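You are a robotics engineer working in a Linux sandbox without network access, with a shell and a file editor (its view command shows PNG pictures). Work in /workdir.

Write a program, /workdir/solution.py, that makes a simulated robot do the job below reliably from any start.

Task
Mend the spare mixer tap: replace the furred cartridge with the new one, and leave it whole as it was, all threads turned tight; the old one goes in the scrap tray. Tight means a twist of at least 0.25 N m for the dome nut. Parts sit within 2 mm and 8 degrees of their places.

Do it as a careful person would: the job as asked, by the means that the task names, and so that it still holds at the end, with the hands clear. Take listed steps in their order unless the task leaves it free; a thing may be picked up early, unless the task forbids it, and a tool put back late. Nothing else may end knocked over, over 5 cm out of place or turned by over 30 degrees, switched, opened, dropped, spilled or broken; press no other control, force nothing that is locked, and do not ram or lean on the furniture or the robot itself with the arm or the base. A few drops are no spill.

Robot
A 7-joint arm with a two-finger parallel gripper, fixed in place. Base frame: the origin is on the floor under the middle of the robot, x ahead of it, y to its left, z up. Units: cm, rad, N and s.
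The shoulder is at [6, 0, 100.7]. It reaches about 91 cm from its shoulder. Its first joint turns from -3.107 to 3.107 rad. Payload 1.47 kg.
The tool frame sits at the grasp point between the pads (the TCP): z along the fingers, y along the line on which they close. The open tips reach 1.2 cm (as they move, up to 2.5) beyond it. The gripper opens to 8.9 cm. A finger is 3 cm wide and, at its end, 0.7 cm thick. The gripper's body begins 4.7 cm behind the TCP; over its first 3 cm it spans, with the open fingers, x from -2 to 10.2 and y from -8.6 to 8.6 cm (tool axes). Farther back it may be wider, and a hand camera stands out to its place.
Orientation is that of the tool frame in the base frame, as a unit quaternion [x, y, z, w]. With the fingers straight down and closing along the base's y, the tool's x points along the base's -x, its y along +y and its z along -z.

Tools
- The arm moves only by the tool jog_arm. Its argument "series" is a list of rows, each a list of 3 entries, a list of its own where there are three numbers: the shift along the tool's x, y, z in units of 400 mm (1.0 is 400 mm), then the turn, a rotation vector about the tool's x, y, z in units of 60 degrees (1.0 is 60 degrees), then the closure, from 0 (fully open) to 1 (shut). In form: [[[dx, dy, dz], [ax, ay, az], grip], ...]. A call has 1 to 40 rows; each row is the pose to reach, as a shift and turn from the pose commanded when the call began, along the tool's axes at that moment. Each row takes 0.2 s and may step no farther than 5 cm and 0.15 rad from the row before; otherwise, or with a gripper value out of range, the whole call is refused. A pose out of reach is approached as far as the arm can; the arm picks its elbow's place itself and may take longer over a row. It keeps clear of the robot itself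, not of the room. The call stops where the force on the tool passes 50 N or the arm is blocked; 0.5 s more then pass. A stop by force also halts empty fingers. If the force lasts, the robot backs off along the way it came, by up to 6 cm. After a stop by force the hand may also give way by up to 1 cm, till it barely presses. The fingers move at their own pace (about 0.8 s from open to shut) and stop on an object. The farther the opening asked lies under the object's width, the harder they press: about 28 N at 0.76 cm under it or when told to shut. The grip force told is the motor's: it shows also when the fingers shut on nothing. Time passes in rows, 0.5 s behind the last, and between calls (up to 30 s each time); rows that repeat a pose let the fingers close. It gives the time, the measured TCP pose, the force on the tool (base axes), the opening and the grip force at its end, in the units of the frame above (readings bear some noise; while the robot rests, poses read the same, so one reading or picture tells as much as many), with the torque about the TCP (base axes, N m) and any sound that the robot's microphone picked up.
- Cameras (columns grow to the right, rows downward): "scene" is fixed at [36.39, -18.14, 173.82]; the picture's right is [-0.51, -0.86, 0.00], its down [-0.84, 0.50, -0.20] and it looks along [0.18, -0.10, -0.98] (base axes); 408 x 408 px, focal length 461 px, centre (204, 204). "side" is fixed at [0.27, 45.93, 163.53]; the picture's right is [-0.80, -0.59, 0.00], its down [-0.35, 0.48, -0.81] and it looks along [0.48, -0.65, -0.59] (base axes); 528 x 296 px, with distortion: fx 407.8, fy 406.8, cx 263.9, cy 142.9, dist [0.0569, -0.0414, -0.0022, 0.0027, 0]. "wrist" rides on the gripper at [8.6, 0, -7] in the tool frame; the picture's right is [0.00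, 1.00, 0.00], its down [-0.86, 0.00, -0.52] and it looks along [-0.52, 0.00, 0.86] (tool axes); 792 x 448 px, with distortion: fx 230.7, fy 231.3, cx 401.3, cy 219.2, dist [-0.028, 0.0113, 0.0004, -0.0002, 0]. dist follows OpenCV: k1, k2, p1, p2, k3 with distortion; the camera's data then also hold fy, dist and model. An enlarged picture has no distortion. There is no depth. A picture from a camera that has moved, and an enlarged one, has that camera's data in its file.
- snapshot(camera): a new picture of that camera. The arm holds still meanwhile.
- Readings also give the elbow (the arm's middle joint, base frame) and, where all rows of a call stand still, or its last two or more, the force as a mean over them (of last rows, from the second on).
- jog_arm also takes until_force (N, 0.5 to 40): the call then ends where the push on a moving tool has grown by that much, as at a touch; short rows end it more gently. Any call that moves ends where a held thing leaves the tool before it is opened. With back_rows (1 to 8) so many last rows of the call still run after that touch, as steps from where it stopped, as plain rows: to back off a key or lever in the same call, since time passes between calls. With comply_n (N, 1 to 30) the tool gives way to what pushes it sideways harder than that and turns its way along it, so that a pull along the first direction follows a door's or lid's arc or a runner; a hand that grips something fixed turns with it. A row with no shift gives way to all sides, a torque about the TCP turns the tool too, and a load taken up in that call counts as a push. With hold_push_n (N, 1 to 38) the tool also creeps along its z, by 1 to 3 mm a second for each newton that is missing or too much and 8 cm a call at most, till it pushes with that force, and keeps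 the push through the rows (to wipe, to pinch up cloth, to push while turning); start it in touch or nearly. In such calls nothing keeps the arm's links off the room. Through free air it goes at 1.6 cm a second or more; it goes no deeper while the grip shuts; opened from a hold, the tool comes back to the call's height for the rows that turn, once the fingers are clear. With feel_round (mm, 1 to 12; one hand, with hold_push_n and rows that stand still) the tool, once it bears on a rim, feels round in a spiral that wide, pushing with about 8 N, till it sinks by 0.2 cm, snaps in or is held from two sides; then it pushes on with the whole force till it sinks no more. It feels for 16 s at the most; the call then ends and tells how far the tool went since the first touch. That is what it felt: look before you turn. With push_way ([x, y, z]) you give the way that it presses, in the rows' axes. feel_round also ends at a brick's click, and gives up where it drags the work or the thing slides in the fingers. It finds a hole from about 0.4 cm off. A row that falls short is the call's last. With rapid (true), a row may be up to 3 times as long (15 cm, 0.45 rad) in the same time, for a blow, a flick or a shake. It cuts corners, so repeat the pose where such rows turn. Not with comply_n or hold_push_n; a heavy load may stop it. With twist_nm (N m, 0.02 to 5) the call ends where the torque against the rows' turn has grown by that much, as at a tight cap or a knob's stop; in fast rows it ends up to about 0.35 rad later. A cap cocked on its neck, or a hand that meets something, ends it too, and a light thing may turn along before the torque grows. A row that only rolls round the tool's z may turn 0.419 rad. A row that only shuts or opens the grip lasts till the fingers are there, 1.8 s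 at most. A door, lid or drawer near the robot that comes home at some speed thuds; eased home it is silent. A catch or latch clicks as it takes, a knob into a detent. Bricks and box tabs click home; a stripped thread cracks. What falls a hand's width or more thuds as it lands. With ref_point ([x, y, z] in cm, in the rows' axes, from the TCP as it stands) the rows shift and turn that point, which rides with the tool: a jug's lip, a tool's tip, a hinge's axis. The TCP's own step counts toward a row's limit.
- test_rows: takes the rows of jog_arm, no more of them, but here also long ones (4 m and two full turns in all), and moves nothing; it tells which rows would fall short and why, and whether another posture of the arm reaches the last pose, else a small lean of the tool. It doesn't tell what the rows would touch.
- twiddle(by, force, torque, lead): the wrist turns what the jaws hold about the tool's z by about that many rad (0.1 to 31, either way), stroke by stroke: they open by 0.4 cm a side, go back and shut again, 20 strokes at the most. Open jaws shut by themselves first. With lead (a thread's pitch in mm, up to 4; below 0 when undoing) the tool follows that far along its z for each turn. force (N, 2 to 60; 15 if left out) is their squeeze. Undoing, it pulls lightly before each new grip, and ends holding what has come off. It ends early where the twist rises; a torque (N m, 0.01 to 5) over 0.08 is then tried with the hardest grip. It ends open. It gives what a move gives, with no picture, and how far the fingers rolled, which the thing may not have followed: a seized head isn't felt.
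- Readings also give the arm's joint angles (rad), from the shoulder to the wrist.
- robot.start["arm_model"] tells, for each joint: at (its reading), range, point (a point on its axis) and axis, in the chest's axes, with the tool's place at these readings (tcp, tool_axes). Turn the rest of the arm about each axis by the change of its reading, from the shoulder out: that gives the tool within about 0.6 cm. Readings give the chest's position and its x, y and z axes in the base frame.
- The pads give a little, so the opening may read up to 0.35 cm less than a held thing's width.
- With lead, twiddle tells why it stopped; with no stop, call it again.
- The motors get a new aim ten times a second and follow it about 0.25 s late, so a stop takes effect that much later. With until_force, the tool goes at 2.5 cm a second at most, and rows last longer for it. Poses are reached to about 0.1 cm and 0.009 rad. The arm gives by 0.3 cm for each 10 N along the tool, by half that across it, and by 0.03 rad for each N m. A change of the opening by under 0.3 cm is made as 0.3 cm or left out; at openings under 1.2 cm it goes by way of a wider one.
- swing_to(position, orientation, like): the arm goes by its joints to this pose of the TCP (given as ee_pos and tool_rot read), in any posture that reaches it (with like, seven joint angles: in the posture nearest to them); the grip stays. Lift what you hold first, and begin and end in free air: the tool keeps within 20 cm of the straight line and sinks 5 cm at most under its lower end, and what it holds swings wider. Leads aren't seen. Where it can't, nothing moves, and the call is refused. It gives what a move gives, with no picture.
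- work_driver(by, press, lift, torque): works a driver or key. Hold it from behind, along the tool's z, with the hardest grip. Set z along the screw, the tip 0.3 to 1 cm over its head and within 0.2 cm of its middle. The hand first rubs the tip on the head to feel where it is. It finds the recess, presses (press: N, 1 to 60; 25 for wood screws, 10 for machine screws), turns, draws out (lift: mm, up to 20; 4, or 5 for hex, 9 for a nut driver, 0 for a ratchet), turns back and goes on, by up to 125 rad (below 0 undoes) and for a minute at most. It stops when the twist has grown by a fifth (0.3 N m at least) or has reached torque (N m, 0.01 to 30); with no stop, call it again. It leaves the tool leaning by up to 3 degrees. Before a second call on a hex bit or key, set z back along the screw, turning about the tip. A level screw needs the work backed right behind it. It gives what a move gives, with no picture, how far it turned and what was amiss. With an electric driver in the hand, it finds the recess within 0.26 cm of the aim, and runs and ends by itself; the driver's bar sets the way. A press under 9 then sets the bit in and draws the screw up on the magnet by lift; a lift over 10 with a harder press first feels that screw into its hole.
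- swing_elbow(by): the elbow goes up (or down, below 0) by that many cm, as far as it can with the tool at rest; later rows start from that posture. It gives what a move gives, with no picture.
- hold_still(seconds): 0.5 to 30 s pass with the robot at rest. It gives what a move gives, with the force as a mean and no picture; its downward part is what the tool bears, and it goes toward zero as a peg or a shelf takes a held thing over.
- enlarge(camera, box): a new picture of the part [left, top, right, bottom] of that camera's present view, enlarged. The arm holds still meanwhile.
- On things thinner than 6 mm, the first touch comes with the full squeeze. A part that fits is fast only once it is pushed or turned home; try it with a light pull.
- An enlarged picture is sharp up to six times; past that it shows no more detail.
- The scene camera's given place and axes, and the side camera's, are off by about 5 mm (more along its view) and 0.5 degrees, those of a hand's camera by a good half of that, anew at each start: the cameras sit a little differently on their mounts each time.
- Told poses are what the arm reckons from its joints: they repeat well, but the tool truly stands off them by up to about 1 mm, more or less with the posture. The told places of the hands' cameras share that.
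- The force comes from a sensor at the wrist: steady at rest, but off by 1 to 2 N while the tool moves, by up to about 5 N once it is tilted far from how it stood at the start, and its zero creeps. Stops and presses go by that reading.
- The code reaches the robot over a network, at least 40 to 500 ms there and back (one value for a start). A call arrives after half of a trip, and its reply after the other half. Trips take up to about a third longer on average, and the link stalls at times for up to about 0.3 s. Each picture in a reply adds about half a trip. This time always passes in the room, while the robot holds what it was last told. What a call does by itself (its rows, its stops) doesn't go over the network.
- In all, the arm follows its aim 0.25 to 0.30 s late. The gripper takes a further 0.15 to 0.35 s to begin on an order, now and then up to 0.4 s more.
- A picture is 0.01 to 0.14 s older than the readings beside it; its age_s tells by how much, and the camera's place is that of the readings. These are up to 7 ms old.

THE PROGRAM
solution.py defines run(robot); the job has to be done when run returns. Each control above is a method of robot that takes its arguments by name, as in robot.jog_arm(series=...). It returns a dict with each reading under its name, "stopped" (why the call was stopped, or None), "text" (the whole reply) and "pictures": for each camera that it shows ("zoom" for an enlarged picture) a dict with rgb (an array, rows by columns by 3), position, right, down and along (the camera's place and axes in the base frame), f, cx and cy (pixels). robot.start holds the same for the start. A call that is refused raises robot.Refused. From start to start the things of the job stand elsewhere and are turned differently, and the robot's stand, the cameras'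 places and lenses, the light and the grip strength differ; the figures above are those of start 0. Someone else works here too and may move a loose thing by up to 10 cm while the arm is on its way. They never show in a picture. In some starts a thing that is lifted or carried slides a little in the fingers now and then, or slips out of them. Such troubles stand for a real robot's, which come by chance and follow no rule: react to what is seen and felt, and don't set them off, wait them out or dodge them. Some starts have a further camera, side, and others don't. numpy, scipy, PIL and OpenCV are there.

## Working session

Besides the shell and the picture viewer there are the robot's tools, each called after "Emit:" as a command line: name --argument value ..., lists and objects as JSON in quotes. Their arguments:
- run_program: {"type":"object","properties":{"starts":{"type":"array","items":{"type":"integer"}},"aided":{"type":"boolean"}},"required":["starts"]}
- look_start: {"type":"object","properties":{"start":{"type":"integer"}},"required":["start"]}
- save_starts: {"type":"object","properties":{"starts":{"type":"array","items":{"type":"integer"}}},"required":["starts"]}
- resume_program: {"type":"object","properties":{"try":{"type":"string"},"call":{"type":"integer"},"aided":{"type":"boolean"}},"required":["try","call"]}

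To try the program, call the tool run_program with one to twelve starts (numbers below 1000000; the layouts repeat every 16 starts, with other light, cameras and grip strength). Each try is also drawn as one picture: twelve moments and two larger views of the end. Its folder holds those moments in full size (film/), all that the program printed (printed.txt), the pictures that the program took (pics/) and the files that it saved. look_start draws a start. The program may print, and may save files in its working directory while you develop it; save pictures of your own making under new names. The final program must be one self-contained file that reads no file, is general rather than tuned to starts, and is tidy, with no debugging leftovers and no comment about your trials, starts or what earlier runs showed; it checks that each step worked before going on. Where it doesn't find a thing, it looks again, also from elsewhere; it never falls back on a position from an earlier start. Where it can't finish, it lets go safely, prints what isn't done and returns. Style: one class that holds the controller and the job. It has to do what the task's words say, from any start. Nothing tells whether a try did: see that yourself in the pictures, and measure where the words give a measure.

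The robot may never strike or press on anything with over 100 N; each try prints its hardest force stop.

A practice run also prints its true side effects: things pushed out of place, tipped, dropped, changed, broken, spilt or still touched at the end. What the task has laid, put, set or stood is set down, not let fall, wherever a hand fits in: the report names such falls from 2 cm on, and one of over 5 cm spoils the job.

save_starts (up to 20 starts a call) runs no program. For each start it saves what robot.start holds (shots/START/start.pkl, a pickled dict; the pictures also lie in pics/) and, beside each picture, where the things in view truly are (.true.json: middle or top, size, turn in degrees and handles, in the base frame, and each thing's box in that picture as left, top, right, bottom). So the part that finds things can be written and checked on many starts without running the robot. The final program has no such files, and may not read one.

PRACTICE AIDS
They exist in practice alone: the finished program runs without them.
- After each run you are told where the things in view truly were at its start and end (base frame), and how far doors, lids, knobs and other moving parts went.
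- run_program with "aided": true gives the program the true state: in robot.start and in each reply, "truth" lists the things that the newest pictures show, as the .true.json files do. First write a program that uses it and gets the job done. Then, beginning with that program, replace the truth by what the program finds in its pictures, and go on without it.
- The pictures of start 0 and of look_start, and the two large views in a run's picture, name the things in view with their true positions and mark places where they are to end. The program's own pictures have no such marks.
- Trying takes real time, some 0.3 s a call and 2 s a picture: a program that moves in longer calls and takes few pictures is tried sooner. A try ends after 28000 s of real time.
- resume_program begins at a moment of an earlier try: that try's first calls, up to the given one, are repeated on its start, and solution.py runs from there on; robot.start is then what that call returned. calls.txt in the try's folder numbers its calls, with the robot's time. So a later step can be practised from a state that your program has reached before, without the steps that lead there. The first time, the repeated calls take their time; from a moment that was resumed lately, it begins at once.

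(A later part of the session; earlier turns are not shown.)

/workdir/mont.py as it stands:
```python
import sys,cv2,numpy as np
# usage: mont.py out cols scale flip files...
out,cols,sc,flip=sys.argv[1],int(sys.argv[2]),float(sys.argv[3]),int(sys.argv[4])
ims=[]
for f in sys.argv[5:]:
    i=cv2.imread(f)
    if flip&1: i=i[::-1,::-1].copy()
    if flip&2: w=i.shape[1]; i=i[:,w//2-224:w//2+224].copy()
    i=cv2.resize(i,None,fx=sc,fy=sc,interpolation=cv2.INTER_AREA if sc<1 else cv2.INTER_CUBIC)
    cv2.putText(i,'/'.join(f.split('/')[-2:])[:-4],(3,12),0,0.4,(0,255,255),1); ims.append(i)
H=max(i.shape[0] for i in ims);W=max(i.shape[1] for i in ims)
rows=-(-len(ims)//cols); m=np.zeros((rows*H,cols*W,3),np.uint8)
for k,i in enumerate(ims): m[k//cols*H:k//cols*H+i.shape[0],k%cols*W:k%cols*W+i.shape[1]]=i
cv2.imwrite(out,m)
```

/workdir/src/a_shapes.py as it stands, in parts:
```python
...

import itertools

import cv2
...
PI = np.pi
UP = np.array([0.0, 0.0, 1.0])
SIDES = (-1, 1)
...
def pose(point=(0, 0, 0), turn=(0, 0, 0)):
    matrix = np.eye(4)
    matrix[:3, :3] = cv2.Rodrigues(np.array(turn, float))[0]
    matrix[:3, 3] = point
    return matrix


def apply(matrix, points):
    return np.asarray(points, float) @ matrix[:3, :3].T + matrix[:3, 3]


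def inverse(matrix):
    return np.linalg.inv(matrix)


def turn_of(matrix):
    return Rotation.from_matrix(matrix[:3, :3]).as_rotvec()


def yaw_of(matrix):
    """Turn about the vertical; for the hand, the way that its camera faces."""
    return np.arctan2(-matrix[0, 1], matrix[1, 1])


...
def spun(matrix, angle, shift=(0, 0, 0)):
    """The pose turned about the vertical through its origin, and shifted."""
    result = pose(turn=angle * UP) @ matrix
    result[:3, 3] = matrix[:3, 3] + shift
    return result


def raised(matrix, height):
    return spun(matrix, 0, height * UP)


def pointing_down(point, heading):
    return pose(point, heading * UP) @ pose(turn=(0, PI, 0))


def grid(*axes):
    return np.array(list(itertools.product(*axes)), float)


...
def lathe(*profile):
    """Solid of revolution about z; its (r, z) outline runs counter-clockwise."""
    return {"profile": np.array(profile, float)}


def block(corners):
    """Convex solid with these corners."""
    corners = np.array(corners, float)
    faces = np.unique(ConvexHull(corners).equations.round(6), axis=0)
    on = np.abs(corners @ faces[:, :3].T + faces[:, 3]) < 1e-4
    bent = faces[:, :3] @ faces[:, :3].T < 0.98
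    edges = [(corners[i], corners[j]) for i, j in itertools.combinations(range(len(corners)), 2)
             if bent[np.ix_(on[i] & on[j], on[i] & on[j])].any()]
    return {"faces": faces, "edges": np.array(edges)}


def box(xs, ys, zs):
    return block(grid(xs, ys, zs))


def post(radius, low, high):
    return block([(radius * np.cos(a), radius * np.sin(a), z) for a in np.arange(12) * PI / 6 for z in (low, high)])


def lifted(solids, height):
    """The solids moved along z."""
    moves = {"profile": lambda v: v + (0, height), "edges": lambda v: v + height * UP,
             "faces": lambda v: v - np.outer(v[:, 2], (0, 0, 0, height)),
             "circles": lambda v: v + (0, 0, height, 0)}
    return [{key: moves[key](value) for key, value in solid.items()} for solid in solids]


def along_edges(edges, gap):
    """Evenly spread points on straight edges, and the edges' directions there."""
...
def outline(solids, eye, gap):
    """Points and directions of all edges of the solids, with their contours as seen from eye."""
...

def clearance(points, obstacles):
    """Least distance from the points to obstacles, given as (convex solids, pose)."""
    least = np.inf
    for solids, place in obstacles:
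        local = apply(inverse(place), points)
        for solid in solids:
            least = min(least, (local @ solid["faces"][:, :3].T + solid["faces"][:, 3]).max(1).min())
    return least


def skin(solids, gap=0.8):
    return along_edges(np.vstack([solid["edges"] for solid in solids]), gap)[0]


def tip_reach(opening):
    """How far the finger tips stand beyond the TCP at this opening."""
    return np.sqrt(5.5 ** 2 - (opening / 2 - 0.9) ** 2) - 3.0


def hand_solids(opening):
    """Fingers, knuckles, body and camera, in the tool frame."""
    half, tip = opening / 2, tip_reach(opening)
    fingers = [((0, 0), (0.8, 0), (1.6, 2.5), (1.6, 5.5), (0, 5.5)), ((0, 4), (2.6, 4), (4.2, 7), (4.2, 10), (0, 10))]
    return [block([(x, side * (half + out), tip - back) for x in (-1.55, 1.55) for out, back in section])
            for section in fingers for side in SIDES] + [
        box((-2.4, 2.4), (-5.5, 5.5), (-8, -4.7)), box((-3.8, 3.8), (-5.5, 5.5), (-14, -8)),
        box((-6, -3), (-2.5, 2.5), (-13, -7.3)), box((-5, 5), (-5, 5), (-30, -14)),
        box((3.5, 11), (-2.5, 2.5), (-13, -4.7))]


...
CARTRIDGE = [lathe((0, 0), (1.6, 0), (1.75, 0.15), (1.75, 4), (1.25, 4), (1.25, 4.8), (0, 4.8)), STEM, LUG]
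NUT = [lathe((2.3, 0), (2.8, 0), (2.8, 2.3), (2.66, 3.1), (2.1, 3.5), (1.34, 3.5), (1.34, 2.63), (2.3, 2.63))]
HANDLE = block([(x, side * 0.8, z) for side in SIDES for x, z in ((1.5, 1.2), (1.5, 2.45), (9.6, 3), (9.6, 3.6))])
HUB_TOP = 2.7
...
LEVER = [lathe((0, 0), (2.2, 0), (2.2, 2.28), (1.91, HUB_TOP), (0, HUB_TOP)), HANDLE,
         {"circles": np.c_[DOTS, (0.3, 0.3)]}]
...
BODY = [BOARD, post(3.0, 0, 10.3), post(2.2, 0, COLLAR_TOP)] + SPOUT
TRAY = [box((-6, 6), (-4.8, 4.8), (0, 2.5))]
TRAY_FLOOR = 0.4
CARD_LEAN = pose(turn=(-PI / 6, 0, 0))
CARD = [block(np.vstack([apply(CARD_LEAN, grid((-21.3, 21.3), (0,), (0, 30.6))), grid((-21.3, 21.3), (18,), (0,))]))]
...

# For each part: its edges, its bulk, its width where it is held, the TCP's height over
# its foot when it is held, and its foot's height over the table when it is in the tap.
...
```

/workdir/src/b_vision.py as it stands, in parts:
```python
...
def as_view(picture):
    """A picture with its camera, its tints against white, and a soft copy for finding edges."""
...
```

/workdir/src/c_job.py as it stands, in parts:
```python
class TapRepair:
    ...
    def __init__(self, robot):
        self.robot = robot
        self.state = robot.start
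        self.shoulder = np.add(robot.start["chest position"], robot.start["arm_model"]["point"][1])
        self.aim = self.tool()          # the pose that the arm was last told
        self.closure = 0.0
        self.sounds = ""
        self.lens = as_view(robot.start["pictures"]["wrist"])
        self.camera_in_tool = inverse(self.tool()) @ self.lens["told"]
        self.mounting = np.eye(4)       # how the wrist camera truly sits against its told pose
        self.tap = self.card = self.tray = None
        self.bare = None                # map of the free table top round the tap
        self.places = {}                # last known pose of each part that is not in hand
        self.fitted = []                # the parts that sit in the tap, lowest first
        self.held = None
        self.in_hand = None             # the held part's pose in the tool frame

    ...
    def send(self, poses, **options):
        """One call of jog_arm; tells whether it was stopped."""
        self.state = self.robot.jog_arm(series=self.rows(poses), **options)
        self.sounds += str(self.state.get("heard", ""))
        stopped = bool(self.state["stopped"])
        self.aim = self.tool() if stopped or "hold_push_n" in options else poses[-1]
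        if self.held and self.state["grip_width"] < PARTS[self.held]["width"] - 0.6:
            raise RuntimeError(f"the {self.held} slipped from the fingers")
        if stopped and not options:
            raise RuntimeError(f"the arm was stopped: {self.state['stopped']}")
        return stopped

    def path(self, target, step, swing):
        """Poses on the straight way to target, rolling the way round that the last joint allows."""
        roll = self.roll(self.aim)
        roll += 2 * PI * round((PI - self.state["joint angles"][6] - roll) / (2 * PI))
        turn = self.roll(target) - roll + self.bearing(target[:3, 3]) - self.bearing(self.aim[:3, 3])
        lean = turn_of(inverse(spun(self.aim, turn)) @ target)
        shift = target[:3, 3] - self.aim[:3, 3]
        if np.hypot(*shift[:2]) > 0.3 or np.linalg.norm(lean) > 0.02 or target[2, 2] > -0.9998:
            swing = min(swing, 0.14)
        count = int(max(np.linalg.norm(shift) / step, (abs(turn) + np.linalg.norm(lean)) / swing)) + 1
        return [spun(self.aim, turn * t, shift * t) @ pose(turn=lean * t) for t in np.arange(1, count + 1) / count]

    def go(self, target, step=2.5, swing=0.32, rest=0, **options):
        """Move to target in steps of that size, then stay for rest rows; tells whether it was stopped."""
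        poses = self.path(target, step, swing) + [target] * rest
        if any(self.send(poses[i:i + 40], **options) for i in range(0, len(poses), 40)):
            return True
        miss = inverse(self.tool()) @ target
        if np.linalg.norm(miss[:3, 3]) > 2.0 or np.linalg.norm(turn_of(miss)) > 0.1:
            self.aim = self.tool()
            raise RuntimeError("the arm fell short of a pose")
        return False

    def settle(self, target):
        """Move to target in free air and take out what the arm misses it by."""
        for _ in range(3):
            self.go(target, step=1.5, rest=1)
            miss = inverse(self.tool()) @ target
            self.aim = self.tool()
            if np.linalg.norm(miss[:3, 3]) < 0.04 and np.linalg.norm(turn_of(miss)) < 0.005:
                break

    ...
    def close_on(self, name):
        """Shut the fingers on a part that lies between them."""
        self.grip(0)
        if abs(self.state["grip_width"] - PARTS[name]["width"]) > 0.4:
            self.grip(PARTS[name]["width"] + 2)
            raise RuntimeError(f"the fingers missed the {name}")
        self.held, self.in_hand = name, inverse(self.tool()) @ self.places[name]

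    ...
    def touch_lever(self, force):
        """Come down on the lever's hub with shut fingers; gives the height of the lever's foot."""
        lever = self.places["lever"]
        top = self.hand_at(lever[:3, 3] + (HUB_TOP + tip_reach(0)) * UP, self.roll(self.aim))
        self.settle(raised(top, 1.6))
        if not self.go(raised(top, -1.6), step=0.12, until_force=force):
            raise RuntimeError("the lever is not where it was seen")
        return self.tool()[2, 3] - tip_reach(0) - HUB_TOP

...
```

```bash
cd /workdir && grep -v "^chest\|^elbow" runs/009_start0/printed.txt | cut -c1-260 | head -95
```

```text
h-49.0 T[0.14, -0.39, 0.04] F[-2.2, -2.2, 0.5] w5.6 f27.6 nut -139.0  
h153.3 T[-0.14, -0.16, 0.04] F[-1.0, -2.6, 0.3] w5.6 f27.7 nut 64.0  
0 h151.8 T[-0.01, -0.19, 0.04] F[-0.3, -2.8, 0.4] w5.6 f27.7 nut 62.0  
      [-0.04, 0.03, -0.02, 0.02, -0.01, 0.03]
1 h150.9 T[-0.09, 0.16, 0.02] F[0.2, -2.6, 0.3] w5.6 f28.2 nut 61.0  
2 h149.6 T[0.09, -0.16, 0.05] F[-0.6, -3.0, 0.5] w5.6 f27.6 nut 60.0  
3 h148.6 T[-0.04, -0.16, 0.04] F[-0.6, -2.7, 0.8] w5.6 f27.9 nut 59.0  
      [0.04, 0.03, 0.05, 0.03, 0.05, -0.04]
4 h147.5 T[-0.07, 0.19, -0.05] F[-1.3, -2.7, 0.7] w5.6 f27.0 nut 58.0  
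5 h146.4 T[-0.03, 0.19, 0.11] F[0.0, -2.8, 0.6] w5.6 f27.3 nut 57.0  
6 h145.6 T[-0.2, 0.24, -0.06] F[-1.6, -2.3, 0.5] w5.6 f28.5 nut 56.0  
      [0.14, -0.11, 0.05, 0.13, 0.1, -0.16]
7 h144.5 T[0.29, -0.39, 0.15] F[-0.8, -4.0, 0.5] w5.6 f27.8 nut 55.0  
8 h143.2 T[-0.14, -0.14, 0.32] F[-2.3, -2.8, 0.3] w5.6 f27.7 nut 53.0  
9 h142.4 T[0.15, -0.13, 0.13] F[-2.5, -3.2, 0.5] w5.6 f27.9 nut 53.0  
      [-0.12, 0.05, 0.28, 0.3, 0.3, 0.22]
10 h141.5 T[-0.34, 0.3, 0.41] F[-0.5, -3.2, 0.5] w5.6 f27.4 nut 52.0  
11 h140.4 T[-0.3, 0.3, 0.33] F[-1.5, -2.7, 0.6] w5.6 f27.2 nut 51.0  
12 h139.5 T[-0.25, 0.27, 0.41] F[-1.1, -3.3, 0.6] w5.6 f27.5 nut 50.0  
      [0.22, -0.02, 0.19, 0.09, 0.12, 0.4]
13 h138.3 T[-0.23, -0.04, 0.35] F[-2.2, -3.3, 0.5] w5.6 f27.3 nut 49.0  
14 h136.9 T[-0.25, 0.29, 0.54] F[-1.0, -3.0, 0.5] w5.6 f27.7 nut 48.0  
15 h136.2 T[-0.07, -0.07, 0.59] F[-2.5, -2.5, 0.5] w5.65 f28.4 nut 47.0  
      [0.18, 0.66, -0.03, 0.67, -0.05, 0.14]
16 h134.8 T[-0.14, -0.03, 0.82] F[-1.4, -3.5, 0.6] w5.65 f27.8 nut 46.0  
17 h133.9 T[0.12, -0.37, 0.76] F[-2.9, -3.8, 0.6] w5.65 f28.2 nut 45.0  
18 h133.0 T[0.22, -0.45, 0.81] F[-3.1, -3.8, 0.4] w5.65 f28.0 nut 44.0  
      [0.81, 0.66, 0.11, 0.66, 0.23, 0.2]
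19 h131.8 T[-0.13, 0.06, 0.67] F[-2.5, -3.3, 0.4] w5.65 f28.0 nut 44.0  
20 h130.7 T[-0.02, -0.03, 0.78] F[-2.2, -4.1, 0.5] w5.65 f27.9 nut 43.0  
21 h129.4 T[-0.13, 0.04, 0.75] F[-2.0, -3.9, 0.3] w5.67 f27.8 nut 43.0  
      [0.33, 0.64, 0.24, 0.03, 0.24, 0.0]
22 h128.0 T[0.05, -0.21, 0.77] F[-2.6, -4.4, 0.5] w5.67 f27.5 nut 43.0  
23 h127.1 T[-0.06, -0.02, 0.68] F[-2.7, -3.9, 0.7] w5.67 f28.1 nut 43.0  
24 h125.7 T[0.03, -0.15, 0.56] F[-3.2, -3.8, 0.7] w5.67 f28.3 nut 42.0  
      [0.27, 0.39, 0.16, 0.4, 0.41, 0.09]
25 h124.5 T[-0.14, 0.07, 0.54] F[-2.4, -3.3, 0.6] w5.72 f27.4 nut 42.0  
26 h123.3 T[-0.06, -0.09, 0.6] F[-2.3, -3.2, 0.6] w5.72 f28.1 nut 42.0  
27 h122.0 T[-0.11, 0.07, 0.53] F[-2.2, -3.2, 0.4] w5.72 f28.0 nut 42.0  
      [0.4, 0.27, 0.17, 0.27, 0.23, 0.06]
28 h120.8 T[-0.12, 0.29, 0.36] F[-3.4, -1.5, 0.7] w5.72 f27.8 nut 42.0  
29 h119.6 T[-0.05, 0.07, 0.49] F[-2.3, -3.1, 0.8] w5.72 f28.2 nut 42.0  
30 h118.7 T[-0.12, 0.14, 0.45] F[-0.2, -3.0, 1.0] w5.72 f27.6 nut 42.0  
      [0.29, 0.36, 0.3, 0.09, 0.08, -0.28]
31 h117.3 T[-0.1, 0.09, 0.44] F[-0.9, -2.2, 1.0] w5.72 f28.0 nut 41.0  
32 h116.0 T[-0.02, -0.01, 0.4] F[-1.3, -1.4, 0.9] w5.67 f28.0 nut 41.0  
33 h115.2 T[-0.13, 0.08, 0.37] F[-0.6, -0.5, 0.9] w5.67 f28.0 nut 41.0  
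      [0.08, -0.18, -0.22, -0.33, -0.34, 0.19]
34 h113.7 T[-0.02, -0.07, 0.22] F[-2.4, 1.2, 0.9] w5.67 f28.1 nut 41.0  
35 h112.6 T[-0.12, 0.07, 0.27] F[-1.6, -1.1, 0.9] w5.67 f27.8 nut 41.0  
time_s: 450.8
ee_pos: [68.52, -23.47, 87.2]
tool_rot: [0.828, -0.561, 0.001, 0.002]
ft_force: [-2.3, -0.8, 1.9]
mean force: [-2.21, -1.36, 1.29]
ft_torque: [-0.31, 0.48, -0.2]
grip_width: 5.65
finger_force: 27.4
joint angles: [-0.19, 0.806, -0.274, 1.166, 0.209, 1.196, 0.73]
h112.0 T[0.0, -0.01, 0.0] F[-0.1, 0.0, 0.8] w7.08 f0.1 nut 41.0  
h-175.8 T[-0.07, 0.01, -0.02] F[0.0, 0.5, 1.0] w7.12 f0.0 nut 41.0  
h176.2 T[-0.04, -0.01, 0.0] F[-0.1, 0.3, 0.7] w7.15 f0.0 nut 41.0  the twist at the wrist rose to the torqu
time_s: 466.4
ee_pos: [68.62, -23.47, 87.23]
tool_rot: [0.999, -0.033, 0.001, 0.0]
ft_force: [-0.1, 0.3, 0.7]
mean force: [-0.01, 0.31, 0.72]
ft_torque: [-0.04, -0.01, 0.0]
grip_width: 7.15
finger_force: 0.0
joint angles: [-0.316, 0.796, -0.072, 1.157, 0.056, 1.189, -0.319]
fingers rolled: 0.017
strokes: 2
stopped: the twist at the wrist rose to the torque asked for
h173.2 T[-0.05, -0.02, 0.0] F[-0.1, 0.2, 0.7] w7.0 f0.1 nut 41.0  the twist at the wrist rose to the torqu
time_s: 478.9
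ee_pos: [68.65, -23.49, 87.23]
tool_rot: [0.998, -0.059, 0.001, 0.0]
ft_force: [-0.1, 0.2, 0.7]
mean force: [-0.08, 0.25, 0.7]
ft_torque: [-0.05, -0.02, 0.0]
grip_width: 7.0
finger_force: 0.1
joint angles: [-0.309, 0.799, -0.08, 1.154, 0.063, 1.19, -0.269]
fingers rolled: 0.017
strokes: 2
stopped: the twist at the wrist rose to the torque asked for
h173.2 T[-0.06, 0.01, -0.01] F[0.2, 0.3, 0.7] w7.0 f0.1 nut 41.0  
time_s: 484.0
ee_pos: [50.0, -39.94, 99.02]
tool_rot: [-0.131, 0.991, 0.0, 0.001]
ft_force: [-0.6, 0.7, 0.2]
ft_torque: [-0.1, -0.09, 0.01]
grip_width: 7.0
finger_force: 0.1
```

```bash
cd /workdir && cat > /tmp/x2.py <<'E'
def run(robot):
    def st(o):
        t=[x for x in o.get('truth') or [] if x['name']=='tap lever']
        return f"t{o['time_s']} p{o['ee_pos']} F{o['ft_force']} w{o['grip_width']} f{o['finger_force']} {t and (t[0]['centre'],t[0]['yaw'],t[0]['tilt'])} {o.get('heard','')} {(o['stopped'] or '')[:60]}"
    print(st(robot.start))
    for k in range(7):
        o=robot.jog_arm(series=[[[0,2/40,0],[0,0,0],1.0]]); print(st(o))
        if o['grip_width']<4: break
    for k in range(4):
        o=robot.hold_still(seconds=0.5); print(st(o))
    o=robot.snapshot(camera='wrist'); print(st(o))
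E
cat src/a_shapes.py /tmp/x2.py > solution.py
```

```text
(no output)
```

Emit:
resume_program --try "008_start5" --call 42 --aided true

```text
start 5: the program crashed; ended at 71 s after 12 calls; force stops 0; side effects: mixer lever is still touched; picture: runs/010_start5/film.png
truly, at the start (base frame, cm): new cartridge middle [51.4, 2.2, 77.4], turned -108.0 degrees; dome nut middle [63.5, -13.5, 86.1], turned -90.0 degrees; tap lever middle [63.5, -17.2, 89.9], turned -90.0 degrees; mixer scrap top [53.5, -35.5, 74.4], turned -90.0 degrees
truly, at the end (base frame, cm): new cartridge middle [51.4, 2.2, 77.4], turned -108.0 degrees; dome nut middle [63.5, -13.5, 86.1], turned -90.0 degrees; tap lever middle [49.6, -17.3, 92.6], turned -89.0 degrees; furred cartridge middle [63.3, -13.5, 86.4], turned -90.0 degrees; mixer scrap top [53.5, -35.5, 74.4], turned -90.0 degrees; scrap tray middle [53.5, -35.5, 75.2], turned -90.0 degrees
t60.5 p[63.58, -13.48, 93.79] F[0.0, 0.0, -1.1] w4.37 f27.6 ([63.5, -17.3, 92.9], -90.0, 0)  
t61.5 p[61.54, -13.38, 93.73] F[-0.3, 0.3, -1.0] w4.37 f27.6 ([61.5, -17.2, 92.8], -90.0, 0)  
t62.3 p[59.57, -13.4, 93.78] F[-0.3, 0.2, -1.1] w4.37 f27.7 ([59.5, -17.2, 92.9], -90.0, 0)  
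t63.2 p[57.54, -13.42, 93.73] F[-0.2, -0.1, -1.1] w4.37 f27.3 ([57.5, -17.3, 92.8], -90.0, 0)  
t64.0 p[55.56, -13.45, 93.78] F[-0.1, -0.1, -1.2] w4.37 f27.4 ([55.6, -17.3, 92.6], -89.0, 4)  
t64.9 p[53.53, -13.48, 93.78] F[-0.2, -0.1, -1.3] w4.37 f27.2 ([53.5, -17.3, 92.6], -89.0, 4)  
t65.7 p[51.6, -13.38, 93.82] F[-0.4, 0.0, -1.2] w4.37 f27.5 ([51.6, -17.2, 92.6], -89.0, 4)  
t66.6 p[49.61, -13.41, 93.75] F[-0.1, 0.0, -1.1] w4.37 f27.2 ([49.6, -17.2, 92.5], -89.0, 4)  
t67.7 p[49.63, -13.43, 93.81] F[-0.1, 0.0, -1.1] w4.37 f27.9 ([49.6, -17.3, 92.6], -89.0, 4)  
t68.8 p[49.62, -13.43, 93.8] F[0.0, -0.1, -1.3] w4.37 f27.9 ([49.6, -17.3, 92.6], -89.0, 4)  
t69.9 p[49.62, -13.43, 93.8] F[-0.1, 0.0, -1.2] w4.37 f27.2 ([49.6, -17.3, 92.6], -89.0, 4)  
t71.0 p[49.62, -13.43, 93.8] F[0.0, 0.0, -1.3] w4.37 f27.8 ([49.6, -17.3, 92.6], -89.0, 4)  
Traceback (most recent call last):
  File "solution.py", line 253, in run
    o=robot.snapshot(camera='wrist'); print(st(o))
                                            ~~^^^
  File "solution.py", line 246, in st
    return f"t{o['time_s']} p{o['ee_pos']} F{o['ft_force']} w{o['grip_width']} f{o['finger_force']} {t and (t[0]['centre'],t[0]['yaw'],t[0]['tilt'])} {o.get('heard','')} {(o['stopped'] or '')[:60]}"
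               ~^^^^^^^^^^
KeyError: 'time_s'
```

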